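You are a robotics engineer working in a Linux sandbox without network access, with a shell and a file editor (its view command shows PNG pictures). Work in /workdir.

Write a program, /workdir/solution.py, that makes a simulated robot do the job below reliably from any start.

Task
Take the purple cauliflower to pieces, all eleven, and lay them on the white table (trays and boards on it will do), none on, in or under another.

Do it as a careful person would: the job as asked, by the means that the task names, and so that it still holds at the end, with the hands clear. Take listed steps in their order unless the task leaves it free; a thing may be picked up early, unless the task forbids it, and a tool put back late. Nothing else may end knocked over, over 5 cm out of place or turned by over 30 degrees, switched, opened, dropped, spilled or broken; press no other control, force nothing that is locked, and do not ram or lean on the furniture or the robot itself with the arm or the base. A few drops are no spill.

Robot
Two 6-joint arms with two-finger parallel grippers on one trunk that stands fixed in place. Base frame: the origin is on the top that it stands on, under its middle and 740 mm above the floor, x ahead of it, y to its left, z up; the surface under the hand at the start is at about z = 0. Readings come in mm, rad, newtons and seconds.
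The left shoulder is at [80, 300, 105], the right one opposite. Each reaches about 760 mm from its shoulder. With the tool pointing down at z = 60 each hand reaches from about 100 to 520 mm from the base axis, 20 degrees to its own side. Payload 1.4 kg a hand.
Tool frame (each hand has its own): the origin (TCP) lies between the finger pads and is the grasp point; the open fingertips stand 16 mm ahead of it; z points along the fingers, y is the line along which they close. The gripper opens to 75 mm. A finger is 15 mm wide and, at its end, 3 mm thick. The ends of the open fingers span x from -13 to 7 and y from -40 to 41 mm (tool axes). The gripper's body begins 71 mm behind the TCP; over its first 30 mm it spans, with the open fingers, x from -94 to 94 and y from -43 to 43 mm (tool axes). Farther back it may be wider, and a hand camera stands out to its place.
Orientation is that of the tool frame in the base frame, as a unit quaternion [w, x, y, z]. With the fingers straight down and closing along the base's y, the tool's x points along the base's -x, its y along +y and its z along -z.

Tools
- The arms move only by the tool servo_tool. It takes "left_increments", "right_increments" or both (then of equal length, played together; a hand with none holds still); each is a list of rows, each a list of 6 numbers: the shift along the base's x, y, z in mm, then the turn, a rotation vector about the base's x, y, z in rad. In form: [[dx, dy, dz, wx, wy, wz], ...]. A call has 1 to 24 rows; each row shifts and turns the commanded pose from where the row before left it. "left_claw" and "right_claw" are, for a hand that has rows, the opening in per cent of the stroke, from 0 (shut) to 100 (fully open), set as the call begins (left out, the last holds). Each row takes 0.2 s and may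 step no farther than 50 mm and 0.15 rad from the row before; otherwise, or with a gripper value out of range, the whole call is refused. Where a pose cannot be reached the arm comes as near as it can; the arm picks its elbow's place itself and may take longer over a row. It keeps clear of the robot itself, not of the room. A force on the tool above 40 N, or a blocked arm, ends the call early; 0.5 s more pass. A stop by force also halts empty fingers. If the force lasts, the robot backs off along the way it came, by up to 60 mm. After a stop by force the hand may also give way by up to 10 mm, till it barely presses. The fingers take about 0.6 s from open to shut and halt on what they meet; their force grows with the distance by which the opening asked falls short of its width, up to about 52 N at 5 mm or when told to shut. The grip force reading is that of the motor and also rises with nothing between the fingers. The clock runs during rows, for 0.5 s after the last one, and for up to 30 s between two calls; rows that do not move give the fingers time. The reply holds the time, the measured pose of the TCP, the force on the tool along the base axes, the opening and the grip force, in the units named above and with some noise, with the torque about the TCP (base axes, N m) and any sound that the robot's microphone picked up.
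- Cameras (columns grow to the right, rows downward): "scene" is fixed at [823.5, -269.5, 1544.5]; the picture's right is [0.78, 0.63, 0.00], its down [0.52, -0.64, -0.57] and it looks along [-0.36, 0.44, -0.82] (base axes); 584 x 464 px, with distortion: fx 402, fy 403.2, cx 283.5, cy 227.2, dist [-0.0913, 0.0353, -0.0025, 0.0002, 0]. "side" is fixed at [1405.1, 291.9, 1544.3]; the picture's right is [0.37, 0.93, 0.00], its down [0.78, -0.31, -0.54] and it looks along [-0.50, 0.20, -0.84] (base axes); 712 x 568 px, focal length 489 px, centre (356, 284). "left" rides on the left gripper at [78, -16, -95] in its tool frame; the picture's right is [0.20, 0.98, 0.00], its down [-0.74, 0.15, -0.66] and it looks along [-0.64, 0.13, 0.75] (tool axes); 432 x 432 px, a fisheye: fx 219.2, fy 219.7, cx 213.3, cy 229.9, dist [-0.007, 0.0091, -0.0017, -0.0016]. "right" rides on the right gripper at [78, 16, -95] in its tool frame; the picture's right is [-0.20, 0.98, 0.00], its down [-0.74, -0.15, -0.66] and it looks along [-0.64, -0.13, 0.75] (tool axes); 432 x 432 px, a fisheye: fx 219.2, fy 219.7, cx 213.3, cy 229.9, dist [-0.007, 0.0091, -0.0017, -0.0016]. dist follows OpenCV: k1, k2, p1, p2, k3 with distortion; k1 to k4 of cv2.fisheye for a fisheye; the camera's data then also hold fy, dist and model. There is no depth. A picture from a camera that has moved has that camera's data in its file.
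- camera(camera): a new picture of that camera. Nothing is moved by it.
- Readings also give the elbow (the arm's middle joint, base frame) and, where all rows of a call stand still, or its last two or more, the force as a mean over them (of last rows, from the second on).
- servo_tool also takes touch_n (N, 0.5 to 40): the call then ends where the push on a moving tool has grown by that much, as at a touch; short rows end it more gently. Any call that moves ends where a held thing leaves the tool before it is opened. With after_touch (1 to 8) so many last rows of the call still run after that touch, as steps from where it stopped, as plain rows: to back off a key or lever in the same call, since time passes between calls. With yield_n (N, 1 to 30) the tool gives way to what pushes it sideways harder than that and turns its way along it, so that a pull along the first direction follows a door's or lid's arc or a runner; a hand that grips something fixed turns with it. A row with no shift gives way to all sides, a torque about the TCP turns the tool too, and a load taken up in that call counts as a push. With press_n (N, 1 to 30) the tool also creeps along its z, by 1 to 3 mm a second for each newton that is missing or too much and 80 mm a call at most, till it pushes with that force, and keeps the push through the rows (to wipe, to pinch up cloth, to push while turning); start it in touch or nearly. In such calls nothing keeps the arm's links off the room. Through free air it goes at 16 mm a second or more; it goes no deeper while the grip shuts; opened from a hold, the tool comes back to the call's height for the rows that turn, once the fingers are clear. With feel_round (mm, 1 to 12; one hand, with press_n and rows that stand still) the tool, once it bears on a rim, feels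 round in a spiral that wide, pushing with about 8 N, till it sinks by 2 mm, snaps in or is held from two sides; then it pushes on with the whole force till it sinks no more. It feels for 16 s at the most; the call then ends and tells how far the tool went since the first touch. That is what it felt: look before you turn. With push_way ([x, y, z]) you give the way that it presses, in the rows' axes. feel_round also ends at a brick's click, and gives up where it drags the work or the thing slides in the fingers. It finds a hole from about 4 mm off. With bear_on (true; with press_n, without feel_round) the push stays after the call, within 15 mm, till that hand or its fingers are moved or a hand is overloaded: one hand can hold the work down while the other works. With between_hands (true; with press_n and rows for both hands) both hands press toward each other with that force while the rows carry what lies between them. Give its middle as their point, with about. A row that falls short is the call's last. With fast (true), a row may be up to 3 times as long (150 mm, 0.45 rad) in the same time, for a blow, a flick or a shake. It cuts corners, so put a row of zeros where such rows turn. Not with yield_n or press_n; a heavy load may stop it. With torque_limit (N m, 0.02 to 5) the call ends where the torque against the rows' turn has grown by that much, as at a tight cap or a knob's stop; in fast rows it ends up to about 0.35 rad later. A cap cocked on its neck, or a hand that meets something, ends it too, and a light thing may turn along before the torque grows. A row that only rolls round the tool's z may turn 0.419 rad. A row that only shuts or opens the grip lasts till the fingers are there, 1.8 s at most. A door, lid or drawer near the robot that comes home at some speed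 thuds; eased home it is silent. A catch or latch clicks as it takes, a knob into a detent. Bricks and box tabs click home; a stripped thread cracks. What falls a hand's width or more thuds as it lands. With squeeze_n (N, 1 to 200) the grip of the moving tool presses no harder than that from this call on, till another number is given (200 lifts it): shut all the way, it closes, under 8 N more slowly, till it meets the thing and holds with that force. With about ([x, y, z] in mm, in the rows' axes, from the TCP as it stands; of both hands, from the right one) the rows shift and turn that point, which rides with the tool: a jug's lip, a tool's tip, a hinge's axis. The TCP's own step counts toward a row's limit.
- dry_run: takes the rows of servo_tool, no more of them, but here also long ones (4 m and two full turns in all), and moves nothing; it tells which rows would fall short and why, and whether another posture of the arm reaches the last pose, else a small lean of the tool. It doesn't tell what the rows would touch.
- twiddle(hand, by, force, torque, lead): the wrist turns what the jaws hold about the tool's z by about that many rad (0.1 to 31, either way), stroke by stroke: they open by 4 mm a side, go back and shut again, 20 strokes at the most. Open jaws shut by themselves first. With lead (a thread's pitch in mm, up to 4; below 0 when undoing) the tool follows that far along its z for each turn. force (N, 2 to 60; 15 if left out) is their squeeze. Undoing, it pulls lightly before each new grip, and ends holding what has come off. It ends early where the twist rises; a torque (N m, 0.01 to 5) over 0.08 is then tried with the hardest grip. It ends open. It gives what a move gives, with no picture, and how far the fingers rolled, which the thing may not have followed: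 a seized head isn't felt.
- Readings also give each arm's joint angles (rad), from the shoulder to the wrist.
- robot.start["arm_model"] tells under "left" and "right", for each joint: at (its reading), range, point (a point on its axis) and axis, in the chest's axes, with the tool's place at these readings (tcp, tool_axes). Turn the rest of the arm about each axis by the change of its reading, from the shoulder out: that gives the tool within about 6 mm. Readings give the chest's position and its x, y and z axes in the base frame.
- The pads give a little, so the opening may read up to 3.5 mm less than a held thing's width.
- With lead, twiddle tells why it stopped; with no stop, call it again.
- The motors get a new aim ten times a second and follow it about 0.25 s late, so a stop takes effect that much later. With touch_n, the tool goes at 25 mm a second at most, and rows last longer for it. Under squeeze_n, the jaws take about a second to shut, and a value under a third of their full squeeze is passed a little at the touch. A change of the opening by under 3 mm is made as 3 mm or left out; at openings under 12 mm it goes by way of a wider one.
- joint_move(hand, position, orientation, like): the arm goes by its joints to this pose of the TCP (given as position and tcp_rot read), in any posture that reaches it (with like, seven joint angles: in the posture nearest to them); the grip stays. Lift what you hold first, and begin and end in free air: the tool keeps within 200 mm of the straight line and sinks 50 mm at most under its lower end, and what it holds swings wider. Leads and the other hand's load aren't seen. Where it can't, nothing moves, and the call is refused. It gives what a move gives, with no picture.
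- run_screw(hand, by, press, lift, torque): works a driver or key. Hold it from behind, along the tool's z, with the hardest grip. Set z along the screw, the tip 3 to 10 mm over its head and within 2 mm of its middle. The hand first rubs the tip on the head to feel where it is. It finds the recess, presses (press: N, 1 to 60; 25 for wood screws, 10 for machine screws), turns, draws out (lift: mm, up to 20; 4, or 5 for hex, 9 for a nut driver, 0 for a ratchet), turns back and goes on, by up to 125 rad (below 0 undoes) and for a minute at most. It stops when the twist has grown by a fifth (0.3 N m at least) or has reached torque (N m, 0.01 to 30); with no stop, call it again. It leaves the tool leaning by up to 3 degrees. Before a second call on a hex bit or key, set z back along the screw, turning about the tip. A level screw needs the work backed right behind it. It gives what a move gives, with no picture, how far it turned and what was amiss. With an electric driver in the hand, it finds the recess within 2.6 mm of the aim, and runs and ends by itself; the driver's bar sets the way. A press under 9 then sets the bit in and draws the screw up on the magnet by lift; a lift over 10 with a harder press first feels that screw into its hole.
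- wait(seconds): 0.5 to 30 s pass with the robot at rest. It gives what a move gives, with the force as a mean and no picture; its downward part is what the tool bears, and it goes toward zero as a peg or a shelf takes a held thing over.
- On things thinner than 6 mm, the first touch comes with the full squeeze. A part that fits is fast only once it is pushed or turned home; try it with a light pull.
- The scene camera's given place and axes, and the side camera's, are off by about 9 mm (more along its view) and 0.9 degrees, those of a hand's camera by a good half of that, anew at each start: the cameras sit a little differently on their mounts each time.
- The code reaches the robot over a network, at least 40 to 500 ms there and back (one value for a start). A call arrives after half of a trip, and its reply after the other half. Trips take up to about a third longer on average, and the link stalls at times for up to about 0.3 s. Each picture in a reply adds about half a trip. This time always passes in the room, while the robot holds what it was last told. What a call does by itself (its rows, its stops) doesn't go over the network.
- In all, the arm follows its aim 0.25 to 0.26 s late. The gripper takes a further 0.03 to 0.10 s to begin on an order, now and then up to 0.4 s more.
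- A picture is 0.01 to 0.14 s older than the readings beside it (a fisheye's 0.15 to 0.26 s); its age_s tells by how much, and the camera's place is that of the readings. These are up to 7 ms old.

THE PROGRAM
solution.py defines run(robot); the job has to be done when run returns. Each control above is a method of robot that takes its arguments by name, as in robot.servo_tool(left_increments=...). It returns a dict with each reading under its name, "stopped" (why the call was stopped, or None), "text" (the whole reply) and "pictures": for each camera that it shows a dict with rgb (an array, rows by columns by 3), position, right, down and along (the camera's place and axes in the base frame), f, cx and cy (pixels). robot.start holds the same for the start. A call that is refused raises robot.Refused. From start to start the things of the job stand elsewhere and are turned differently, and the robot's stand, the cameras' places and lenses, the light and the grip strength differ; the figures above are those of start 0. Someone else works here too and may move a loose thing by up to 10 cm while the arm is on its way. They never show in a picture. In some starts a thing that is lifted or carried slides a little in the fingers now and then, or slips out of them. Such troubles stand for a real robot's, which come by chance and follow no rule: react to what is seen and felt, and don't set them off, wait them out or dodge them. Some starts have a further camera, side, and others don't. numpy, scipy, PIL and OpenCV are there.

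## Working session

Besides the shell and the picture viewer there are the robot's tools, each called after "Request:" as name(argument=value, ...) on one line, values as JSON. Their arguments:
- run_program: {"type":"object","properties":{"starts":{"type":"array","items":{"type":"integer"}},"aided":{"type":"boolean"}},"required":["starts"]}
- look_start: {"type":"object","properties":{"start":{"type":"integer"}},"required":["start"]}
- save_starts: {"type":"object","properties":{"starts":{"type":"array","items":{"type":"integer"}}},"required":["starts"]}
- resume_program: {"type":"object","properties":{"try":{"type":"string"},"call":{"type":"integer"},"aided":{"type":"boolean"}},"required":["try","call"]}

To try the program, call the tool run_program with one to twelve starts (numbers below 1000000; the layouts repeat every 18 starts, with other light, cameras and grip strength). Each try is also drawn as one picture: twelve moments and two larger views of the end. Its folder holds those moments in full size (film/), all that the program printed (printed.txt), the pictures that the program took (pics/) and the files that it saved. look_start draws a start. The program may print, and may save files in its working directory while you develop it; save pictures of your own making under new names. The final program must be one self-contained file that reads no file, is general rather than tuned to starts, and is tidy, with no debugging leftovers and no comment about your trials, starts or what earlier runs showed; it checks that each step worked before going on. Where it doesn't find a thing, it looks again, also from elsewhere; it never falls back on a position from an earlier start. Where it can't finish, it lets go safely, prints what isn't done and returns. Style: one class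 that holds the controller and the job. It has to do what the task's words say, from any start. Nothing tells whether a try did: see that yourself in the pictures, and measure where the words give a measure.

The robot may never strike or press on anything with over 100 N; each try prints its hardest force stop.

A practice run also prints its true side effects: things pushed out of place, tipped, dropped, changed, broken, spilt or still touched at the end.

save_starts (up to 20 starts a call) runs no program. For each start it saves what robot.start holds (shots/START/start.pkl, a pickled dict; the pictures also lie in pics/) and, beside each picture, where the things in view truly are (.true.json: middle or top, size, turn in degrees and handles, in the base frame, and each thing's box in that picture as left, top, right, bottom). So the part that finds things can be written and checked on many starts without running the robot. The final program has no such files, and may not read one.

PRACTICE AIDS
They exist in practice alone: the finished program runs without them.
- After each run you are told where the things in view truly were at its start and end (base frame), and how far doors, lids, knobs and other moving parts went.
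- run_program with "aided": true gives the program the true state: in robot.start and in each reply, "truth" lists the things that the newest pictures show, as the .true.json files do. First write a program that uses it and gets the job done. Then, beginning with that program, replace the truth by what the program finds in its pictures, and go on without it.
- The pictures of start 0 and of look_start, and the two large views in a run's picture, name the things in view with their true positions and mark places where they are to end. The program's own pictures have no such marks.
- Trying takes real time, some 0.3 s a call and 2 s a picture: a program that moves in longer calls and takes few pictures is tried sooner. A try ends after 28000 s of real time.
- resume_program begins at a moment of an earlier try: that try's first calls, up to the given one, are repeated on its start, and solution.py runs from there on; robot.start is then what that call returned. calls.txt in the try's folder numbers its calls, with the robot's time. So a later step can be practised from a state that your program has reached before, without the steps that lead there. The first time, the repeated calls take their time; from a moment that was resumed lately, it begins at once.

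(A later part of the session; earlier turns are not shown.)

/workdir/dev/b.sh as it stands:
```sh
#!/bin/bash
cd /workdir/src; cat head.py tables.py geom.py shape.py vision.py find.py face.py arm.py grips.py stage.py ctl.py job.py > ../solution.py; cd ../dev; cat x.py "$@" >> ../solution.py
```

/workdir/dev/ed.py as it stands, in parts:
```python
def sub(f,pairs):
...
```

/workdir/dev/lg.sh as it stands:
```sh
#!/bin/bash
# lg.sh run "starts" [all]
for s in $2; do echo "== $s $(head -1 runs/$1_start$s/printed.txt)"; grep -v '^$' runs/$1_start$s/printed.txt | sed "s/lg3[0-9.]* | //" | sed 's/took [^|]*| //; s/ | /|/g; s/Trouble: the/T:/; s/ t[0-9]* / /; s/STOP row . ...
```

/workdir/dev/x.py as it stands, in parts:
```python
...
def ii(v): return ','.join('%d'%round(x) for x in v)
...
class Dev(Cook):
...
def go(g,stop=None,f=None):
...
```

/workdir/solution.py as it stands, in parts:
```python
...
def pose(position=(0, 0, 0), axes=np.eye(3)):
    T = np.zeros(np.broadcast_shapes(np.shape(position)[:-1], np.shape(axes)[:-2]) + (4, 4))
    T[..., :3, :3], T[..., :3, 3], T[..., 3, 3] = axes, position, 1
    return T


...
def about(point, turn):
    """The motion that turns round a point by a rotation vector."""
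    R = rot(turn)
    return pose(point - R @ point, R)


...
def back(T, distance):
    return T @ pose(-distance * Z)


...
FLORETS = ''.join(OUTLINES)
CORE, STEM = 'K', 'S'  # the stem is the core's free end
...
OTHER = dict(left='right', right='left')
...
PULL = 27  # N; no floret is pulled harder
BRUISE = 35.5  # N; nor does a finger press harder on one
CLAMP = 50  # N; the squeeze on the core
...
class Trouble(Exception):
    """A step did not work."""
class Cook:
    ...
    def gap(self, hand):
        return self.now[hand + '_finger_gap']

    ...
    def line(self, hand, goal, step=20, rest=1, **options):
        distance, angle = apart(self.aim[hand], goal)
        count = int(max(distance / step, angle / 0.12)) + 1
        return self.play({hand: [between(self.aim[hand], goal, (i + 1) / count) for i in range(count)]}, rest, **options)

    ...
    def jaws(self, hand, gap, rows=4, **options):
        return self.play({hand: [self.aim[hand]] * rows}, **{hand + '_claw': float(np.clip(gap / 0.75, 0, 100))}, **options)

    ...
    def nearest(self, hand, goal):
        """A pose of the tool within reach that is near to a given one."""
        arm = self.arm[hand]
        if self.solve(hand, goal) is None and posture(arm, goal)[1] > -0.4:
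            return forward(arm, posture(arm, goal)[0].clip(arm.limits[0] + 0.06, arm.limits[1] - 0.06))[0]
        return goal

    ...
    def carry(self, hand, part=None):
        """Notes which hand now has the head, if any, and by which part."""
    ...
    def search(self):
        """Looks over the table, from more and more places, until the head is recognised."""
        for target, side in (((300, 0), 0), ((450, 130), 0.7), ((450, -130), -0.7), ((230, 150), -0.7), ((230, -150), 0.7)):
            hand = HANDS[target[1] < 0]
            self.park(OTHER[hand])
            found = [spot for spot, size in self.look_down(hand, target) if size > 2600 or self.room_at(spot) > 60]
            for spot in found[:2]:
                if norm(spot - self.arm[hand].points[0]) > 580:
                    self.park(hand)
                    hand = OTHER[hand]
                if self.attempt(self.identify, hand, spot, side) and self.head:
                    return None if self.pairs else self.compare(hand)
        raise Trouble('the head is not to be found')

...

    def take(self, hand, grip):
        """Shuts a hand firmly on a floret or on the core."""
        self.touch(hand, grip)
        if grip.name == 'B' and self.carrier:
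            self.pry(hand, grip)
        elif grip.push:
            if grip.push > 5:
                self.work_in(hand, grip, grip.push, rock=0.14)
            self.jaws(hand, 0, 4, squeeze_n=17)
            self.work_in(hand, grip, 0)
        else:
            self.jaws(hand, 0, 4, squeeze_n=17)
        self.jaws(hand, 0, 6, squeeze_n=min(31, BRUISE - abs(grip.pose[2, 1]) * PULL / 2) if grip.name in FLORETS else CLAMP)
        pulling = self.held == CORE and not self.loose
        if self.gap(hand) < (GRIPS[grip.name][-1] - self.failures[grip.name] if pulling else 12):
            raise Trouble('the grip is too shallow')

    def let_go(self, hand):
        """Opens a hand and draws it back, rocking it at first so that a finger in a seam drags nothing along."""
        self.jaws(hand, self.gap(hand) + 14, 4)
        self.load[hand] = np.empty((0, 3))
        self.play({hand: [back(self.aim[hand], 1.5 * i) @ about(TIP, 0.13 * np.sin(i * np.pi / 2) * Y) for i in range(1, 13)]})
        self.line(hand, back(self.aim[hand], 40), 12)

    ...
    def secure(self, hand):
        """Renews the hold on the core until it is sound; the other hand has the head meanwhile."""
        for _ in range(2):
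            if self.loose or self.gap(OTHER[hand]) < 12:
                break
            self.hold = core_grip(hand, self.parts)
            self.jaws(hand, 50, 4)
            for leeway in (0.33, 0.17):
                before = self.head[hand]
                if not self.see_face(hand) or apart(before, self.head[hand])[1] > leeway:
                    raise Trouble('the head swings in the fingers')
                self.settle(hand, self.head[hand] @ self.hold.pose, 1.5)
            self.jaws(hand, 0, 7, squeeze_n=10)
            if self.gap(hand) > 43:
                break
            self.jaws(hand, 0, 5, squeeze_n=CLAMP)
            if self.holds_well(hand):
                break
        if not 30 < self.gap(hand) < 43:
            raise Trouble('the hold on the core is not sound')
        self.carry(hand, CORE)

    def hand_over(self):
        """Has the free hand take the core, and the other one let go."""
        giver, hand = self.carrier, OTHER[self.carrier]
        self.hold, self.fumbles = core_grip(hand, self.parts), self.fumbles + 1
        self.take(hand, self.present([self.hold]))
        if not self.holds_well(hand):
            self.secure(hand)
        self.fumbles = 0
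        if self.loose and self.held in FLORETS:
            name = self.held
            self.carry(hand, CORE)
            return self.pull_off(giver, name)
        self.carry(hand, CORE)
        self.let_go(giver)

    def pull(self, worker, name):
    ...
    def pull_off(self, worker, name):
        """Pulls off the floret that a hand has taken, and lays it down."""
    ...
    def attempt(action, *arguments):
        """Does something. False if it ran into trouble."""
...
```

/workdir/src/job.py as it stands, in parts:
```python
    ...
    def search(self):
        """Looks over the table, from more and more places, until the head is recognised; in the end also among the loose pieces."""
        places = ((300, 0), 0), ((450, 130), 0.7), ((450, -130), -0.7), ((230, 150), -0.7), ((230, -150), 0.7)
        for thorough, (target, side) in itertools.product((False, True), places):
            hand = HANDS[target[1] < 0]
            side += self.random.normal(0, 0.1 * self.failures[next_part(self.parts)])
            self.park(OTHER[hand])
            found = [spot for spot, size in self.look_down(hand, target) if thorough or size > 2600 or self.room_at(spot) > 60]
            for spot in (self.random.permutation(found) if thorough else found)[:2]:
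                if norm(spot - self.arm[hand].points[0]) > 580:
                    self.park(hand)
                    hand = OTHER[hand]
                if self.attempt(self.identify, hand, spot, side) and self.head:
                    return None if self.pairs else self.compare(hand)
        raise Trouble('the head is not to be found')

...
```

```bash
cd /workdir && cp dev/final_v8.py solution.py; cat runs/174_start146/printed.txt | cut -c1-900; cat runs/175_start146/printed.txt | cut -c1-900
```

```text
time: 522.0
left_position: [296.1, 71.2, 142.4]
left_tcp_rot: [0.376, 0.548, 0.722, -0.194]
left_contact_force: [-0.5, 0.4, -2.3]
left_mean force: [0.27, 0.99, -1.47]
left_moment: [-0.07, 0.08, -0.11]
left_finger_gap: 23.4
left_gripper_force: 44.1
left_joint angles: [0.651, -0.351, 0.0, 2.241, 0.438, 1.213, -0.492]
left_elbow: [4.0, 342.9, 352.9]
right_position: [301.8, 36.5, 135.6]
right_tcp_rot: [-0.323, 0.78, -0.438, -0.31]
right_contact_force: [0.1, -0.3, 0.4]
right_mean force: [-0.29, -0.9, 0.57]
right_moment: [0.12, -0.09, 0.15]
right_finger_gap: 37.0
right_gripper_force: 16.1
right_joint angles: [0.728, 0.134, 0.0, 1.813, 0.646, 0.78, -1.155]
right_elbow: [101.1, -263.0, 366.8]
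chest position: [0.1, -0.1, 105.1]
chest axes: [[1.0, 0.0, 0.0], [0.0, 1.0, 0.0], [0.0, 0.0, 1.0]]
time: 525.1
left_position: [295.9, 71.2, 141.8]
left_tcp_rot: [0.374, 0.548, 0.722, -0.194]
left_contact_force: [0.4, 1.4, -1.4]
left_mean force: [0.19, 1.15, -0.93]
left_moment: [-0.09, 0.13, -0.19]
left_finger_gap: 22.1
left_gripper_force: 41.7
left_joint angles: [0.651, -0.351, 0.0, 2.241, 0.44, 1.211, -0.492]
left_elbow: [3.9, 343.1, 353.0]
right_position: [302.0, 36.2, 134.9]
right_tcp_rot: [-0.323, 0.781, -0.436, -0.309]
right_contact_force: [-0.6, -0.9, -0.3]
right_mean force: [-0.68, -1.22, 0.21]
right_moment: [0.17, -0.18, 0.17]
right_finger_gap: 34.3
right_gripper_force: 40.2
right_joint angles: [0.728, 0.134, 0.0, 1.815, 0.646, 0.78, -1.162]
right_elbow: [101.1, -263.0, 366.8]
chest position: [0.1, -0.1, 105.1]
chest axes: [[1.0, 0.0, 0.0], [0.0, 1.0, 0.0], [0.0, 0.0, 1.0]]
```

```bash
cd /workdir && cat dev/h.py dev/ed.py dev/f6.py; ls dev/st | grep k5234 | tr '\n' ' '; cat dev/x.py
```

```text
def fresh(robot,state,laid,parts):
    g=Dev(robot,state);g.carrier=g.held=None;g.head={};g.board={};g.load={h:np.empty((0,3)) for h in HANDS};g.laid=laid;g.parts=parts;g.loose=0
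    g.failures=dict.fromkeys(g.failures,0)
    for h in HANDS: g.stand(h)
    return g
def look_from(g,h,target,way,dist):
    best=[]
    for roll in np.arange(0,6.28,0.26):
        along=-unit(way);goal=pose(target-dist*along,frame(along,rot(roll*along)@unit(np.cross(along,[0.1,1,0.05])))@rot(-0.3*X))@inv(g.nominal[h])
        q=g.solve(h,goal)
        if q is not None: best.append((min(20,g.clearance(h,q,g.others(h)))-0.5*norm(q-g.angles(h)),goal))
    if not best or max(b[0] for b in best)<3: return False
    return g.attempt(g.travel,h,max(best,key=lambda b:b[0])[1])
def sub(f,pairs):
    f=f if '.' in f else '/workdir/src/%s.py'%f
    s=open(f).read()
    for a,b in pairs:
        if isinstance(a,tuple): i=s.index(a[0]);a=s[i:s.index(a[1],i)] if a[1] else s[i:]
        assert a in s,(f,a)
        s=s.replace(a,b)
    open(f,'w').write(s)
TAG='k'
_step=Dev.step
def step(s,name):
    if not hasattr(s,'drops'):
        k=int(s.key[1:]);s.drops=[['ABCEFHIJK','ACEFHK','ACK'],['ACEFHIJK','ACEFK','AK'],['ABCEFGHIJK','ACEFHJK','ACFK']][k%3];s.rng=np.random.default_rng(k)
    idle=not any(len(s.load[h]) for h in HANDS if h!=s.carrier)
    if s.held==CORE and idle and s.parts in s.drops and s.gap(OTHER[s.carrier])>40:
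        s.drops.remove(s.parts);h=s.carrier;print('\n@%d DROP'%s.n,s.parts,end=' ');s.park(OTHER[h])
        if s.rng.random()<0.7:
            head=s.head;s.head={};c=s.carrier;s.carrier=None;P=s.free_place(h,True);s.head=head;s.carrier=c;s.travel(h,pose(70*Z)@P)
        s.jaws(h,75,6);s.jaws(h,0,5);raise Trouble('test drop')
    return _step(s,name)
Dev.step=step
def run(robot):
    VERB[0]=1;g=Dev(robot);go(g,lambda s:sum(s.failures.values())>24)
k5234_115.pkl k5234_145.pkl k5234_16.pkl k5234_183.pkl k5234_187.pkl k5234_201.pkl k5234_239.pkl k5234_246.pkl k5234_277.pkl k5234_347.pkl k5234_383.pkl k5234_387.pkl k5234_405.pkl k5234_42.pkl k5234_428.pkl k5234_437.pkl k5234_475.pkl k5234_531.pkl k5234_572.pkl k5234_581.pkl k5234_60.pkl k5234_611.pkl k5234_621.pkl k5234_630.pkl k5234_643.pkl k5234_657.pkl k5234_671.pkl k5234_685.pkl k5234_700.pkl k5234_719.pkl k5234_734.pkl k5234_745.pkl k5234_756.pkl k5234_765.pkl k5234_772.pkl k5234_778.pkl k5234_784.pkl k5234_8.pkl k5234_80.pkl k5234_803.pkl k5234_809.pkl k5234_828.pkl k5234_834.pkl import pickle,time,traceback,os
np.set_printoptions(suppress=True,precision=1,linewidth=200)
SHOTS=[];FOL=[];VERB=[0]
def heard(r): return ' '.join(l[6:] for l in r.get('text','').split('\n') if l.startswith('heard'))
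def ii(v): return ','.join('%d'%round(x) for x in v)
def ff(v): return ','.join('%.2f'%x for x in v)
class Done(BaseException): pass
class Dev(Cook):
    def __init__(s,robot,state=None):
        s.n=0;s.stop=None;s.last=''
        if state:
            s.__dict__.update(pickle.load(open('/workdir/dev/st/%s.pkl'%state,'rb')));s.robot=robot;s.now.update({k:v for k,v in robot.start.items() if k!='pictures'});s.stop=None;s.key=state.rsplit('_',1)[0]+'r';s.failures.setdefault('S',0);s.__dict__.setdefault('loose',0);s.__dict__.setdefault('fumbles',0);s.__dict__.setdefault('doubt',False);s.__dict__.setdefault('hold',core_grip(s.carrier or 'left',''))
            if 'by_core' in s.__dict__: s.held=CORE if s.__dict__.pop('by_core') else getattr(s,'held',None) if s.carrier else None
        else:
            Cook.__init__(s,robot);s.key='%s%d'%(TAG,int(abs(robot.start['pictures']['scene']['position'][0]*10))%10000)
        print('key',s.key)
    balked=False
    def force(s,h): return np.array(s.now.get(h+'_mean force',s.now[h+'_contact_force']))
    def p(s,*a): print(*a,end=' | ')
    def call(s,control,**a):
        s.n+=1;r=Cook.call(s,control,**a)
        if r.get('stopped') and 'as much as was asked' not in r['stopped']: s.p('STOP',r['stopped'][11:].split(';')[0][:110].replace('the ',''))
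        if heard(r): s.p('<%s>'%heard(r).strip())
        return r
    def keep(s,name=None):
        os.makedirs('/workdir/dev/st',exist_ok=True)
        pickle.dump({k:v for k,v in s.__dict__.items() if k not in('robot','seen','stop','now')}|{'now':{k:v for k,v in s.now.items() if k!='pictures'}},open('/workdir/dev/st/%s_%s.pkl'%(s.key,name or s.n),'wb'))
    def step(s,name):
        s.keep();print('\n@%d t%d %s:'%(s.n,s.now['time'],s.parts),end=' ')
        if s.stop and s.stop(s): raise Done
        return Cook.step(s,name)
    def picture(s,h):
        s.seen=Cook.picture(s,h);return s.seen
    def follow(s,h,*a,**k):
        old=s.head[h];parts=s.parts;ob=s.board.get(h);r=Cook.follow(s,h,*a,**k);FOL.append(dict(good=r,q={x:s.angles(x) for x in HANDS},tools={x:s.tool(x) for x in HANDS},heads=dict(s.head),carrier=s.carrier,sag={x:s.sag(x) for x in HANDS},n=s.n,h=h,old=old,new=s.head[h],board=ob,parts=parts,a=a,k=k,cam=s.seen[1],gap=s.gap(h),score=SC[0],tool=s.tool(h),pic=s.now['pictures'][h]));d=inv(old)@s.head[h];c=[20,-30,30];e=norm(apply(d,c)-c)
        if VERB[0]>1 or not r or k.get('guesses') or e>(25 if k.get('count') else 6): s.p('see',h[0],'%.2f'%SC[0],ii(apply(d,c)-c),'%d°'%np.degrees(norm(rotvec(d))),'' if r else 'BAD')
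        if parts!=s.parts: s.p('CENSUS',s.parts)
        if VERB[0]>1 or not r or parts!=s.parts: s.shot(h,'%d'%s.n)
        return r
    def identify(s,h,spot,side):
        SC[1]=SC[3]=0;r=Cook.identify(s,h,spot,side);s.p('id',h[0],ii(spot),r,'%.2f,%.2f'%(SC[1],SC[3]),*((ii(s.head[h][:3,3]),'yaw%d'%np.degrees(np.arctan2(s.head[h][1,0],s.head[h][0,0])),'up',ff(s.head[h][2,:3])) if r else ()));s.shot(h,'id%d'%s.n);return r
    def shot(s,h,text=''):
        view,cam=s.seen;im=view.soft.clip(0,255).astype(np.uint8)[...,::-1].copy();c=np.array([216,216])
        if h in s.head:
            T=inv(cam)@s.head[h];m=render(view,T,s.parts)[0];cv2.drawContours(im,cv2.findContours((m>0.5).astype(np.uint8),cv2.RETR_LIST,cv2.CHAIN_APPROX_NONE)[0],-1,(0,255,0),1)
            c=project(view,apply(T,np.mean([SHAPE.bodies[n].middle for n in s.parts],0))).astype(int).clip(135,297)
            if faces_shown(inv(T)[:3,3]).max()>0.1:
                for q in project(view,apply(T,face_edges(s.parts,faces_shown(inv(T)[:3,3]).argmax())[0])): cv2.circle(im,tuple(q.astype(int).tolist()),0,(0,0,255),-1)
        im=im[c[1]-135:c[1]+135,c[0]-135:c[0]+135].copy();cv2.putText(im,'%s %s %.2f'%(h[0],text,SC[0]),(3,14),0,0.5,(0,0,255),1);SHOTS.append(im)
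    def calibrate(s,h,e=None):
        Cook.calibrate(s,h,e)
        if e or VERB[0]>1: s.p('cal',*(ii(np.degrees(s.ideal[x].home-s.arm[x].home)) for x in HANDS),'mount',*('%d:%s'%(len(s.mounts[x]),ii(s.mount[x][:3,3]-s.nominal[x][:3,3])) for x in HANDS))
    def tips(s,h,grip=None):
        T=inv(s.head[h])@s.tool(h);k=(grip.side if grip else -1)*Y*(s.gap(h)/2+1.5)
        return '%s/%s g%.0f'%(ii(apply(T,TIP+k)),ii(apply(T,TIP-k)),s.gap(h))
    def choose(s,*a):
        r=Cook.choose(s,*a);s.chosen=r[0];return r
    def touch(s,h,grip):
        s.p(grip.name+h[0],'f%.1f s%d'%(grip.fault,grip.side)+('' if s.carrier else ' c%.0f'%s.chosen));Cook.touch(s,h,grip);s.p(s.tips(h,grip))
    def shut(s,h):
        Cook.shut(s,h);s.shuts=getattr(s,'shuts',[])+[s.gap(h)]
    def pinch(s,h,grip):
        s.shuts=[]
        try: Cook.pinch(s,h,grip)
        finally:
            if len(s.shuts)>1: s.p('PINCH',ii(s.shuts))
    def take(s,h,grip):
        Cook.take(s,h,grip)
        if VERB[0]>1 and grip.name!=CORE:
            old=dict(s.head);s.follow(h,(5,.05));s.shot(h,grip.name);s.p('took',s.tips(h,grip));s.head=old
        else: s.p('g%.0f'%s.gap(h))
    def work_in(s,h,grip,force,rock=0.,tilt=0.):
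        Cook.work_in(s,h,grip,force,rock,tilt)
        if VERB[0]>1 and grip.name!='D':
            old=dict(s.head);s.p('w%d'%force,s.tips(h,grip));s.follow(h,(4,.04));s.p('=',s.tips(h,grip));s.head=old
        if grip.name in 'DB' and rock: s.p('w%d'%force,s.tips(h,grip).split('/')[0],'g%.0f'%s.gap(h))
    def travel(s,h,goal,**o):
        q0=s.angles(h)
        try: Cook.travel(s,h,goal,**o)
        except Trouble as t:
            q=s.solve(h,goal);s.p('TRAVEL',h[0],ff(q0),'now',ff(s.angles(h)),'want',ff(q) if q is not None else None,'other',ff(s.angles(OTHER[h])),[l[:160] for l in s.now['text'].split('\n') if not l.startswith(('left_','right_','chest','time'))][:3]);raise
    def turn_head(s): s.p('TURN');Cook.turn_head(s);s.p('yaw%d'%np.degrees(np.arctan2(s.head['left'][1,0],s.head['left'][0,0])))
    def present(s,*a):
        r=Cook.present(s,*a);T=s.head[s.carrier];s.p('st%.0f'%SC[2],ii(T[:3,3]),'up%.1f'%T[2,2]);return r
    def inspect(s): s.p('INSPECT');Cook.inspect(s);s.p('%.2f'%SC[0]);s.shot(OTHER[s.carrier],'insp%d'%s.n)
    def secure(s,h): s.p('SECURE');Cook.secure(s,h)
    def exert(s,h,f,pt,tools=None,rest=2):
        r=Cook.exert(s,h,f,pt,tools,rest);s.forces=getattr(s,'forces',[(0,0,0)])[-1:]+[(norm(f),norm(s.force(h)),tools is not None)];return r
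    def pull(s,h,root):
        r=Cook.pull(s,h,root);s.p('pull',r,'F%d (%d:%d)%s'%(s.forces[-1][0],*s.forces[-2][:2],' wig'*s.forces[-1][2]),'g%.0f,%.0f'%(s.gap(h),s.gap(OTHER[h])))
        return r
    def holds_well(s,h,*a):
        r=Cook.holds_well(s,h,*a);off=inv(s.hold.pose)@inv(s.head[h])@s.tool(h);s.p('hold' if r else 'HOLD','%.2f'%SC[0],ii(apply(off,TIP)-TIP),ii(np.degrees(rotvec(off)))+'°','g%.1f'%s.gap(h))
        if VERB[0]: s.shot(h,'hold%d'%s.n)
        return r
    def attempt(s,*a): return Cook.attempt(*a)
    def patches(s,h):
        r=Cook.patches(s,h);new=[ii(p[:2]) for p,_ in r if s.room_at(p)>45 and s.room_by_head(p)>90]
        if new: s.p('new',*new)
        return r
    def survey(s): s.p('SURVEY');s.patches=lambda h:(lambda r:(s.p(len(r)),r)[1])(Cook.patches(s,h));Cook.survey(s)
    def set_down(s): s.p('SETDOWN');Cook.set_down(s)
    def lay(s,h,**k):
        Cook.lay(s,h,**k);s.p('lay',ii(s.laid[-1]))
SC=[0,0,0,0]
def _wrap(f,i,k):
    def g(*a,**kw):
        r=f(*a,**kw);SC[k]=r[i];return r
    return g
track=_wrap(track,2,0);recount=_wrap(recount,2,0);track_face=_wrap(track_face,1,0);recognise=_wrap(recognise,2,1);recognise_faces=_wrap(recognise_faces,2,3);stage=_wrap(stage,2,2)
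def go(g,stop=None,f=None):
    g.stop=stop;t=time.process_time()
    try: (f or g.work)()
    except Done: pass
    except Exception: print('\nCRASH',traceback.format_exc()[-700:])
    print('\nEND @%d t%d cpu%d'%(g.n,g.now['time'],time.process_time()-t),g.parts);ims=SHOTS[-24:];cols=6
    while ims and len(ims)%cols: ims.append(0*ims[0])
    if ims: cv2.imwrite('/workdir/tmp/m_%s.png'%g.key,np.vstack([np.hstack(ims[i:i+cols]) for i in range(0,len(ims),cols)]))
    pickle.dump(FOL,open('/workdir/tmp/f_%s.pkl'%g.key,'wb'))
    print('\n'*2500)
def at_follow(robot,state,n,file=None):
    g=Dev(robot,state);r=[r for r in pickle.load(open('/workdir/tmp/%s.pkl'%(file or 'f_'+state.split('_')[0]),'rb')) if r['n']==n][0]
    for h in HANDS: g.told[h]=g.reading(h);g.aim[h]=g.tool(h);g.head[h]=g.tool(h)@inv(r['tools'][h])@r['heads'][h]
    g.parts=r['parts'];return g
def wrench(g,h,root):
    H=g.head[h];f=g.force(h);m=1000*np.array(g.now[h+'_moment'])+np.cross(g.tool(h)[:3,3]-apply(H,root),f)
    return H[:3,:3].T@f,H[:3,:3].T@m
def which(robot,states):
    def d(k):
        n=pickle.load(open('/workdir/dev/st/%s.pkl'%k,'rb'))['now'];return sum(norm(np.subtract(n[h+'_position'],robot.start[h+'_position'])) for h in HANDS)
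    return min(states,key=d)
```

```bash
cd /workdir && python3 - <<'E'
exec(open('dev/ed.py').read())
sub('job',[
("""until the head is recognised; in the end also among the loose pieces.\"\"\"
        places = ((300, 0), 0), ((450, 130), 0.7), ((450, -130), -0.7), ((230, 150), -0.7), ((230, -150), 0.7)
        for thorough, (target, side) in itertools.product((False, True), places):
""","""until the head is recognised.\"\"\"
        for target, side in (((300, 0), 0), ((450, 130), 0.7), ((450, -130), -0.7), ((230, 150), -0.7), ((230, -150), 0.7)):
"""),
("if thorough or size > 2600","if size > 2600"),
("(self.random.permutation(found) if thorough else found)[:2]","found[:2]"),
("""    def take(self, hand, grip):
""","""    def squeeze(self, grip):
        \"\"\"How hard a grip may squeeze. Two firm grips at once, on its stem and its middle, would crush the core.\"\"\"
        if grip.name in FLORETS:
            return min(31, BRUISE - abs(grip.pose[2, 1]) * PULL / 2)
        return 18 if self.held == STEM else CLAMP

    def take(self, hand, grip):
"""),
("squeeze_n=min(31, BRUISE - abs(grip.pose[2, 1]) * PULL / 2) if grip.name in FLORETS else CLAMP)","squeeze_n=self.squeeze(grip))"),
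("self.jaws(hand, 0, 5, squeeze_n=CLAMP)","self.jaws(hand, 0, 5, squeeze_n=self.squeeze(self.hold))"),
("giver, hand = self.carrier, OTHER[self.carrier]\n","giver, hand, name = self.carrier, OTHER[self.carrier], self.held\n"),
("""        if self.loose and self.held in FLORETS:
            name = self.held
            self.carry(hand, CORE)
            return self.pull_off(giver, name)
        self.carry(hand, CORE)
        self.let_go(giver)
""","""        self.carry(hand, CORE)
        if name == STEM:
            self.jaws(giver, self.gap(giver) + 6)
            self.jaws(hand, 0, 6, squeeze_n=CLAMP)
        elif self.loose:
            return self.pull_off(giver, name)
        self.let_go(giver)
"""),
])
E
cat > dev/f7.py <<'E'
TAG='m'
_present=Dev.present
def present(s,*a):
    r=_present(s,*a)
    if s.held=='G' and not hasattr(s,'dropped'):
        s.dropped=True;rng=np.random.default_rng(int(s.key[1:]));h=s.carrier
        goal=pose(rng.uniform([-60,-50,0],[30,50,50]))@about(s.aim[h][:3,3],rng.normal(0,0.2,3))@s.aim[h]
        s.attempt(s.travel,h,s.nearest(h,goal))
        print('\n@%d DROP'%s.n,ii(s.head[h][:3,3]),end=' ');s.jaws(h,75,4);s.line(h,back(s.aim[h],30),30);s.jaws(h,0,5);raise Trouble('test drop')
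    return r
Dev.present=present
def run(robot):
    VERB[0]=1;g=Dev(robot);go(g,lambda s:sum(s.failures.values())>6 or (hasattr(s,'dropped') and s.held==CORE))
E
cat > dev/f4.py <<'E'
TAG='j'
def run(robot):
    VERB[0]=1;g=Dev(robot,'k5234_201')
    go(g,lambda s:sum(s.failures.values())>6 or 'J' not in s.parts)
E
bash dev/b.sh f4.py && python3 -m pyflakes solution.py 2>/dev/null | head
```

```text
(no output)
```

Request:
resume_program(try="170_start146", call=201)

```text
start 146: the program ran to its end; ended at 618 s after 57 calls; force stops 0; side effects: cf core is still touched; floret p5 is still touched; picture: runs/176_start146/film.png
truly, at the start (base frame, mm): white table top [345.0, -31.0, 0.0], turned 90.0 degrees; purple cauliflower middle [202.0, -36.0, 31.0], turned 114.0 degrees; purple floret middle [177.0, 21.0, 30.0], turned 114.0 degrees; purple floret middle [183.0, 11.0, 55.0], turned 114.0 degrees; purple floret middle [204.0, 20.0, 33.0], turned 114.0 degrees; purple floret middle [193.0, -13.0, 71.0], turned 114.0 degrees; purple floret middle [213.0, 0.0, 56.0], turned 114.0 degrees; purple floret middle [228.0, 3.0, 32.0], turned 114.0 degrees; purple floret middle [210.0, -35.0, 67.0], turned 114.0 degrees; purple floret middle [234.0, -23.0, 38.0], turned 114.0 degrees; purple floret middle [213.0, -52.0, 55.0], turned 114.0 degrees; purple floret middle [231.0, -44.0, 35.0], turned 114.0 degrees; yellow parts board middle [210.0, -9.0, 6.0], turned -66.0 degrees
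truly, at the end (base frame, mm): white table top [345.0, -31.0, 0.0], turned 90.0 degrees; purple cauliflower middle [510.0, 30.0, 97.0], turned -100.0 degrees; purple floret middle [503.0, -20.0, 61.0], turned -100.0 degrees; purple floret middle [407.0, -182.0, 14.0], turned 103.0 degrees; purple floret middle [509.0, 4.0, 48.0], turned -100.0 degrees; purple floret middle [307.0, 154.0, 14.0], turned 164.0 degrees; purple floret middle [490.0, 28.0, 57.0], turned -100.0 degrees; purple floret middle [518.0, 32.0, 51.0], turned -100.0 degrees; purple floret middle [516.0, -251.0, 14.0], turned 120.0 degrees; purple floret middle [514.0, 51.0, 69.0], turned -100.0 degrees; purple floret middle [271.0, -185.0, 14.0], turned 152.0 degrees; purple floret middle [381.0, 239.0, 20.0], turned 6.0 degrees; yellow parts board middle [210.0, -9.0, 6.0], turned -66.0 degrees
truly, parts that move: window handle turns from 0 (shut) to 90 (open) degrees: 0 at the start, 0 to 0 on the way, 0 at the end
```

```bash
cd /workdir && W=700 bash dev/lg.sh 176 146 all; bash dev/b.sh f7.py; python3 dev/mock.py 1 2>&1 | grep -v '^$' | tail -3 | cut -c1-300
```

```text
== 146 key k5234r
key k5234r
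@201 ACEFHJK: l0.62 -13,1,0 7° |st0 329,18,140 up-0.1|Kr f0.0 s-1|19,-20,-4/19,-20,37 g38|g37|hold 0.71 2,0,0 -1,0,0° g37.3|
@223 ACEFHJK: INSPECT|hold 0.70 0,-1,1 1,-1,-2° g36.3|st0 347,1,90 up0.9|0.66|
@229 ACEFHJK: hold 0.47 0,-1,1 2,-1,-3° g36.0|st13 412,64,134 up0.1|Jl f6.4 s-1|-18,-36,6/-19,-35,44 g35|g33|<pop>|+F22 (20:21) g33,36|lay 396,227|
@258 ACEFHK: 
END @258 cpu12 ACEFHK
@344 t791 K: 
@345 t794 K: lay 434,244 | SURVEY | look right 260,-150 | look right 480,-150 | look left 480,150 | look left 260,150 | look left 180,20 | look right 580,-20 | look right 380,-290 | look left 380,290 | Not sure: only 1 of the 10 florets are seen lying apart on the table.
end K t850 cpu22
```

Request:
run_program(starts=[139,140,141,143,144,145,147,148], aided=true)

```text
start 139: the program ran to its end; ended at 248 s after 112 calls; force stops 0; side effects: cf core is still touched; floret p7 is still touched; picture: runs/177_start139/film.png
truly, at the start (base frame, mm): white table top [345.0, -31.0, 0.0], turned 90.0 degrees; purple cauliflower middle [201.0, 0.0, 31.0], turned 98.0 degrees; purple floret middle [192.0, 62.0, 30.0], turned 98.0 degrees; purple floret middle [195.0, 51.0, 55.0], turned 98.0 degrees; purple floret middle [218.0, 53.0, 33.0], turned 98.0 degrees; purple floret middle [198.0, 25.0, 71.0], turned 98.0 degrees; purple floret middle [221.0, 32.0, 56.0], turned 98.0 degrees; purple floret middle [236.0, 30.0, 32.0], turned 98.0 degrees; purple floret middle [208.0, -1.0, 67.0], turned 98.0 degrees; purple floret middle [235.0, 4.0, 38.0], turned 98.0 degrees; purple floret middle [207.0, -19.0, 55.0], turned 98.0 degrees; purple floret middle [225.0, -16.0, 35.0], turned 98.0 degrees; yellow parts board middle [216.0, 23.0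, 6.0], turned -82.0 degrees
truly, at the end (base frame, mm): white table top [345.0, -31.0, 0.0], turned 90.0 degrees; purple cauliflower middle [361.0, -45.0, 115.0], turned 12.0 degrees; purple floret middle [421.0, -33.0, 111.0], turned 12.0 degrees; purple floret middle [413.0, -40.0, 136.0], turned 12.0 degrees; purple floret middle [414.0, -59.0, 111.0], turned 12.0 degrees; purple floret middle [338.0, 150.0, 14.0], turned 167.0 degrees; purple floret middle [395.0, -67.0, 135.0], turned 12.0 degrees; purple floret middle [392.0, -79.0, 109.0], turned 12.0 degrees; purple floret middle [363.0, -58.0, 150.0], turned 12.0 degrees; purple floret middle [367.0, -80.0, 117.0], turned 12.0 degrees; purple floret middle [344.0, -56.0, 139.0], turned 12.0 degrees; purple floret middle [346.0, -71.0, 116.0], turned 12.0 degrees; yellow parts board middle [216.0, 23.0, 6.0], turned -82.0 degrees

start 140: the program ran to its end; ended at 398 s after 178 calls; force stops 0; side effects: cf core is still touched; picture: runs/177_start140/film.png
truly, at the start (base frame, mm): white table top [345.0, -31.0, 0.0], turned 90.0 degrees; purple cauliflower middle [201.0, -46.0, 31.0], turned 95.0 degrees; purple floret middle [196.0, 16.0, 30.0], turned 95.0 degrees; purple floret middle [198.0, 5.0, 55.0], turned 95.0 degrees; purple floret middle [221.0, 6.0, 33.0], turned 95.0 degrees; purple floret middle [199.0, -21.0, 71.0], turned 95.0 degrees; purple floret middle [223.0, -15.0, 56.0], turned 95.0 degrees; purple floret middle [238.0, -18.0, 32.0], turned 95.0 degrees; purple floret middle [209.0, -47.0, 67.0], turned 95.0 degrees; purple floret middle [235.0, -44.0, 38.0], turned 95.0 degrees; purple floret middle [206.0, -65.0, 55.0], turned 95.0 degrees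; purple floret middle [225.0, -63.0, 35.0], turned 95.0 degrees; yellow parts board middle [217.0, -23.0, 6.0], turned -85.0 degrees
truly, at the end (base frame, mm): white table top [345.0, -31.0, 0.0], turned 90.0 degrees; purple cauliflower middle [338.0, -32.0, 107.0], turned 13.0 degrees; purple floret middle [398.0, -18.0, 113.0], turned 13.0 degrees; purple floret middle [385.0, -27.0, 136.0], turned 13.0 degrees; purple floret middle [391.0, -45.0, 110.0], turned 13.0 degrees; purple floret middle [270.0, 126.0, 27.0], turned 133.0 degrees; purple floret middle [369.0, -54.0, 130.0], turned 13.0 degrees; purple floret middle [370.0, -65.0, 103.0], turned 13.0 degrees; purple floret middle [334.0, -47.0, 140.0], turned 13.0 degrees; purple floret middle [344.0, -66.0, 107.0], turned 13.0 degrees; purple floret middle [182.0, -116.0, 20.0], turned 0.0 degrees; purple floret middle [324.0, -58.0, 104.0], turned 13.0 degrees; yellow parts board middle [217.0, -23.0, 6.0], turned -85.0 degrees

start 141: the program ran to its end; ended at 350 s after 166 calls; force stops 0; side effects: none; picture: runs/177_start141/film.png
truly, at the start (base frame, mm): white table top [345.0, -81.0, 0.0], turned 90.0 degrees; purple cauliflower middle [194.0, -41.0, 31.0], turned 95.0 degrees; purple floret middle [190.0, 21.0, 30.0], turned 95.0 degrees; purple floret middle [192.0, 10.0, 55.0], turned 95.0 degrees; purple floret middle [215.0, 11.0, 33.0], turned 95.0 degrees; purple floret middle [193.0, -16.0, 71.0], turned 95.0 degrees; purple floret middle [217.0, -10.0, 56.0], turned 95.0 degrees; purple floret middle [232.0, -13.0, 32.0], turned 95.0 degrees; purple floret middle [202.0, -42.0, 67.0], turned 95.0 degrees; purple floret middle [229.0, -39.0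, 38.0], turned 95.0 degrees; purple floret middle [199.0, -60.0, 55.0], turned 95.0 degrees; purple floret middle [218.0, -58.0, 35.0], turned 95.0 degrees; yellow parts board middle [211.0, -19.0, 6.0], turned -85.0 degrees; crank knob middle [305.0, -300.0, -222.0], turned 90.0 degrees; grinding ring middle [310.0, 145.0, -231.0], turned -90.0 degrees; blue parts board middle [305.0, -215.0, -244.0], turned -90.0 degrees
truly, at the end (base frame, mm): white table top [345.0, -81.0, 0.0], turned 90.0 degrees; purple cauliflower middle [646.0, 229.0, 19.0], turned 73.0 degrees; purple floret middle [666.0, 288.0, 19.0], turned 73.0 degrees; purple floret middle [638.0, 284.0, 21.0], turned 73.0 degrees; purple floret middle [659.0, 277.0, 44.0], turned 73.0 degrees; purple floret middle [446.0, 251.0, 14.0], turned -172.0 degrees; purple floret middle [631.0, 263.0, 44.0], turned 73.0 degrees; purple floret middle [652.0, 252.0, 59.0], turned 73.0 degrees; purple floret middle [611.0, 237.0, 27.0], turned 73.0 degrees; purple floret middle [639.0, 230.0, 54.0], turned 73.0 degrees; purple floret middle [618.0, 217.0, 23.0], turned 73.0 degrees; purple floret middle [637.0, 211.0, 41.0], turned 73.0 degrees; yellow parts board middle [211.0, -19.0, 6.0], turned -85.0 degrees

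start 143: the program ran to its end; ended at 286 s after 132 calls; force stops 0; side effects: cf core is still touched; picture: runs/177_start143/film.png
truly, at the start (base frame, mm): white table top [345.0, 69.0, 0.0], turned 90.0 degrees; purple cauliflower middle [187.0, -8.0, 31.0], turned 104.0 degrees; purple floret middle [176.0, 42.0, 55.0], turned 104.0 degrees; purple floret middle [198.0, 46.0, 33.0], turned 104.0 degrees; purple floret middle [181.0, 16.0, 71.0], turned 104.0 degrees; purple floret middle [203.0, 26.0, 56.0], turned 104.0 degrees; purple floret middle [219.0, 26.0, 32.0], turned 104.0 degrees; purple floret middle [195.0, -8.0, 67.0], turned 104.0 degrees; purple floret middle [220.0, -1.0, 38.0], turned 104.0 degrees; purple floret middle [195.0, -26.0, 55.0], turned 104.0 degrees; purple floret middle [213.0, -21.0, 35.0], turned 104.0 degrees; yellow parts board middle [199.0, 17.0, 6.0], turned -76.0 degrees; vinegar cruet middle [275.0, -690.0, 46.0], turned 90.0 degrees
truly, at the end (base frame, mm): white table top [345.0, 69.0, 0.0], turned 90.0 degrees; purple cauliflower middle [315.0, 42.0, 455.0], turned 111.0 degrees; purple floret middle [306.0, 69.0, 510.0], turned 111.0 degrees; purple floret middle [285.0, 52.0, 502.0], turned 111.0 degrees; purple floret middle [314.0, 43.0, 511.0], turned 111.0 degrees; purple floret middle [314.0, 163.0, 27.0], turned 145.0 degrees; purple floret middle [297.0, 24.0, 493.0], turned 111.0 degrees; purple floret middle [325.0, 20.0, 495.0], turned 111.0 degrees; purple floret middle [285.0, 20.0, 458.0], turned 111.0 degrees; purple floret middle [322.0, 11.0, 470.0], turned 111.0 degrees; purple floret middle [298.0, 21.0, 440.0], turned 111.0 degrees; purple floret middle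 [323.0, 15.0, 448.0], turned 111.0 degrees
truly, parts that move: window handle turns from 0 (shut) to 90 (open) degrees: 0 at the start, 0 to 0 on the way, 0 at the end

start 144: the program ran to its end; ended at 353 s after 175 calls; force stops 0; side effects: cf core is still touched; picture: runs/177_start144/film.png
truly, at the start (base frame, mm): white table top [468.0, -45.0, 0.0], turned 0.0 degrees; purple cauliflower middle [436.0, 103.0, 31.0], turned 4.0 degrees; purple floret middle [498.0, 108.0, 30.0], turned 4.0 degrees; purple floret middle [487.0, 105.0, 55.0], turned 4.0 degrees; purple floret middle [488.0, 82.0, 33.0], turned 4.0 degrees; purple floret middle [461.0, 104.0, 71.0], turned 4.0 degrees; purple floret middle [467.0, 81.0, 56.0], turned 4.0 degrees; purple floret middle [464.0, 65.0, 32.0], turned 4.0 degrees; purple floret middle [435.0, 95.0, 67.0], turned 4.0 degrees; purple floret middle [438.0, 69.0, 38.0], turned 4.0 degrees; purple floret middle [417.0, 98.0, 55.0], turned 4.0 degrees; purple floret middle [419.0, 80.0, 35.0], turned 4.0 degrees; yellow parts board middle [458.0, 87.0, 6.0], turned -176.0 degrees; nut mill body middle [475.0, -245.0, -189.0], turned 180.0 degrees
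truly, at the end (base frame, mm): white table top [468.0, -45.0, 0.0], turned 0.0 degrees; purple cauliflower middle [357.0, -48.0, 103.0], turned 30.0 degrees; purple floret middle [410.0, -17.0, 109.0], turned 30.0 degrees; purple floret middle [402.0, -31.0, 132.0], turned 30.0 degrees; purple floret middle [413.0, -44.0, 105.0], turned 30.0 degrees; purple floret middle [425.0, 237.0, 13.0], turned -100.0 degrees; purple floret middle [395.0, -61.0, 124.0], turned 30.0 degrees; purple floret middle [399.0, -69.0, 97.0], turned 30.0 degrees; purple floret middle [360.0, -66.0, 135.0], turned 30.0 degrees; purple floret middle [374.0, -79.0, 101.0], turned 30.0 degrees; purple floret middle [343.0, -68.0, 122.0], turned 30.0 degrees; purple floret middle [352.0, -77.0, 98.0], turned 30.0 degrees; yellow parts board middle [458.0, 87.0, 6.0], turned -176.0 degrees; nut mill body middle [475.0, -245.0, -189.0], turned 180.0 degrees
truly, parts that move: window handle turns from 0 (shut) to 90 (open) degrees: 0 at the start, 0 to 0 on the way, 0 at the end

start 145: the program ran to its end; ended at 266 s after 132 calls; force stops 0; side effects: cf core is still touched; floret p7 is still touched; floret p7 does not stay where it was left; cf core does not stay where it was left; floret p5 does not stay where it was left; floret p9 does not stay where it was left; picture: runs/177_start145/film.png
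truly, at the start (base frame, mm): white table top [345.0, -31.0, 0.0], turned 90.0 degrees; purple cauliflower middle [187.0, -32.0, 31.0], turned 87.0 degrees; purple floret middle [191.0, 30.0, 30.0], turned 87.0 degrees; purple floret middle [191.0, 19.0, 55.0], turned 87.0 degrees; purple floret middle [214.0, 17.0, 33.0], turned 87.0 degrees; purple floret middle [189.0, -7.0, 71.0], turned 87.0 degrees; purple floret middle [213.0, -5.0, 56.0], turned 87.0 degrees; purple floret middle [194.0, -34.0, 67.0], turned 87.0 degrees; purple floret middle [189.0, -52.0, 55.0], turned 87.0 degrees; purple floret middle [208.0, -52.0, 35.0], turned 87.0 degrees; crank knob middle [305.0, -250.0, -222.0], turned 90.0 degrees; yellow parts board middle [206.0, -12.0, 6.0], turned -93.0 degrees; grinding ring middle [310.0, 195.0, -231.0], turned -90.0 degrees; green hopper middle [395.0, -140.0, -220.0], turned -90.0 degrees; feed paddle middle [310.0, 115.0, -231.0], turned -90.0 degrees; blue parts board middle [305.0, -165.0, -244.0], turned -90.0 degrees
truly, at the end (base frame, mm): white table top [345.0, -31.0, 0.0], turned 90.0 degrees; purple cauliflower middle [302.0, -79.0, 465.0], turned 54.0 degrees; purple floret middle [322.0, -55.0, 411.0], turned 54.0 degrees; purple floret middle [301.0, -41.0, 424.0], turned 54.0 degrees; purple floret middle [331.0, -43.0, 434.0], turned 54.0 degrees; purple floret middle [466.0, 211.0, 20.0], turned 168.0 degrees; purple floret middle [308.0, -35.0, 455.0], turned 54.0 degrees; purple floret middle [334.0, -45.0, 464.0], turned 54.0 degrees; purple floret middle [281.0, -50.0, 474.0], turned 54.0 degrees; purple floret middle [319.0, -54.0, 484.0], turned 54.0 degrees; purple floret middle [282.0, -69.0, 485.0],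 turned 54.0 degrees; purple floret middle [308.0, -71.0, 493.0], turned 54.0 degrees; yellow parts board middle [206.0, -12.0, 6.0], turned -93.0 degrees

start 147: the program ran to its end; ended at 269 s after 119 calls; force stops 0; side effects: cf core is still touched; floret p7 is still touched; picture: runs/177_start147/film.png
truly, at the start (base frame, mm): white table top [345.0, 69.0, 0.0], turned 90.0 degrees; purple cauliflower middle [195.0, 64.0, 31.0], turned 93.0 degrees; purple floret middle [192.0, 126.0, 30.0], turned 93.0 degrees; purple floret middle [194.0, 115.0, 55.0], turned 93.0 degrees; purple floret middle [217.0, 115.0, 33.0], turned 93.0 degrees; purple floret middle [194.0, 89.0, 71.0], turned 93.0 degrees; purple floret middle [218.0, 93.0, 56.0], turned 93.0 degrees; purple floret middle [233.0, 90.0, 32.0], turned 93.0 degrees; purple floret middle [203.0, 62.0, 67.0], turned 93.0 degrees; purple floret middle [229.0, 64.0, 38.0], turned 93.0 degrees; purple floret middle [199.0, 44.0, 55.0], turned 93.0 degrees; purple floret middle [218.0, 46.0, 35.0], turned 93.0 degrees; yellow parts board middle [212.0, 85.0, 6.0], turned -87.0 degrees; vinegar cruet middle [275.0, -690.0, 46.0], turned 90.0 degrees
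truly, at the end (base frame, mm): white table top [345.0, 69.0, 0.0], turned 90.0 degrees; purple cauliflower middle [338.0, -25.0, 112.0], turned 1.0 degrees; purple floret middle [399.0, -23.0, 106.0], turned 1.0 degrees; purple floret middle [390.0, -30.0, 131.0], turned 1.0 degrees; purple floret middle [388.0, -48.0, 106.0], turned 1.0 degrees; purple floret middle [348.0, 217.0, 14.0], turned 179.0 degrees; purple floret middle [368.0, -53.0, 130.0], turned 1.0 degrees; purple floret middle [362.0, -63.0, 104.0], turned 1.0 degrees; purple floret middle [338.0, -39.0, 146.0], turned 1.0 degrees; purple floret middle [337.0, -60.0, 112.0], turned 1.0 degrees; purple floret middle [320.0, -33.0, 135.0], turned 1.0 degrees; purple floret middle [319.0, -48.0, 112.0], turned 1.0 degrees; yellow parts board middle [212.0, 85.0, 6.0], turned -87.0 degrees

start 148: the program ran to its end; ended at 295 s after 125 calls; force stops 0; side effects: cf core is still touched; floret p7 is still touched; picture: runs/177_start148/film.png
truly, at the start (base frame, mm): white table top [345.0, -31.0, 0.0], turned 90.0 degrees; purple cauliflower middle [179.0, -9.0, 31.0], turned 85.0 degrees; purple floret middle [184.0, 53.0, 30.0], turned 85.0 degrees; purple floret middle [184.0, 41.0, 55.0], turned 85.0 degrees; purple floret middle [207.0, 39.0, 33.0], turned 85.0 degrees; purple floret middle [181.0, 16.0, 71.0], turned 85.0 degrees; purple floret middle [205.0, 17.0, 56.0], turned 85.0 degrees; purple floret middle [220.0, 12.0, 32.0], turned 85.0 degrees; purple floret middle [186.0, -12.0, 67.0], turned 85.0 degrees; purple floret middle [213.0, -13.0, 38.0], turned 85.0 degrees; purple floret middle [180.0, -29.0, 55.0], turned 85.0 degrees; purple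 floret middle [199.0, -30.0, 35.0], turned 85.0 degrees; yellow parts board middle [198.0, 10.0, 6.0], turned -95.0 degrees
truly, at the end (base frame, mm): white table top [345.0, -31.0, 0.0], turned 90.0 degrees; purple cauliflower middle [363.0, -34.0, 125.0], turned 19.0 degrees; purple floret middle [421.0, -14.0, 124.0], turned 19.0 degrees; purple floret middle [412.0, -22.0, 149.0], turned 19.0 degrees; purple floret middle [418.0, -42.0, 125.0], turned 19.0 degrees; purple floret middle [521.0, 277.0, 14.0], turned -158.0 degrees; purple floret middle [398.0, -51.0, 148.0], turned 19.0 degrees; purple floret middle [398.0, -64.0, 122.0], turned 19.0 degrees; purple floret middle [364.0, -46.0, 160.0], turned 19.0 degrees; purple floret middle [372.0, -68.0, 129.0], turned 19.0 degrees; purple floret middle [345.0, -46.0, 148.0], turned 19.0 degrees; purple floret middle [351.0, -62.0, 126.0], turned 19.0 degrees; yellow parts board middle [198.0, 10.0, 6.0], turned -95.0 degrees
```

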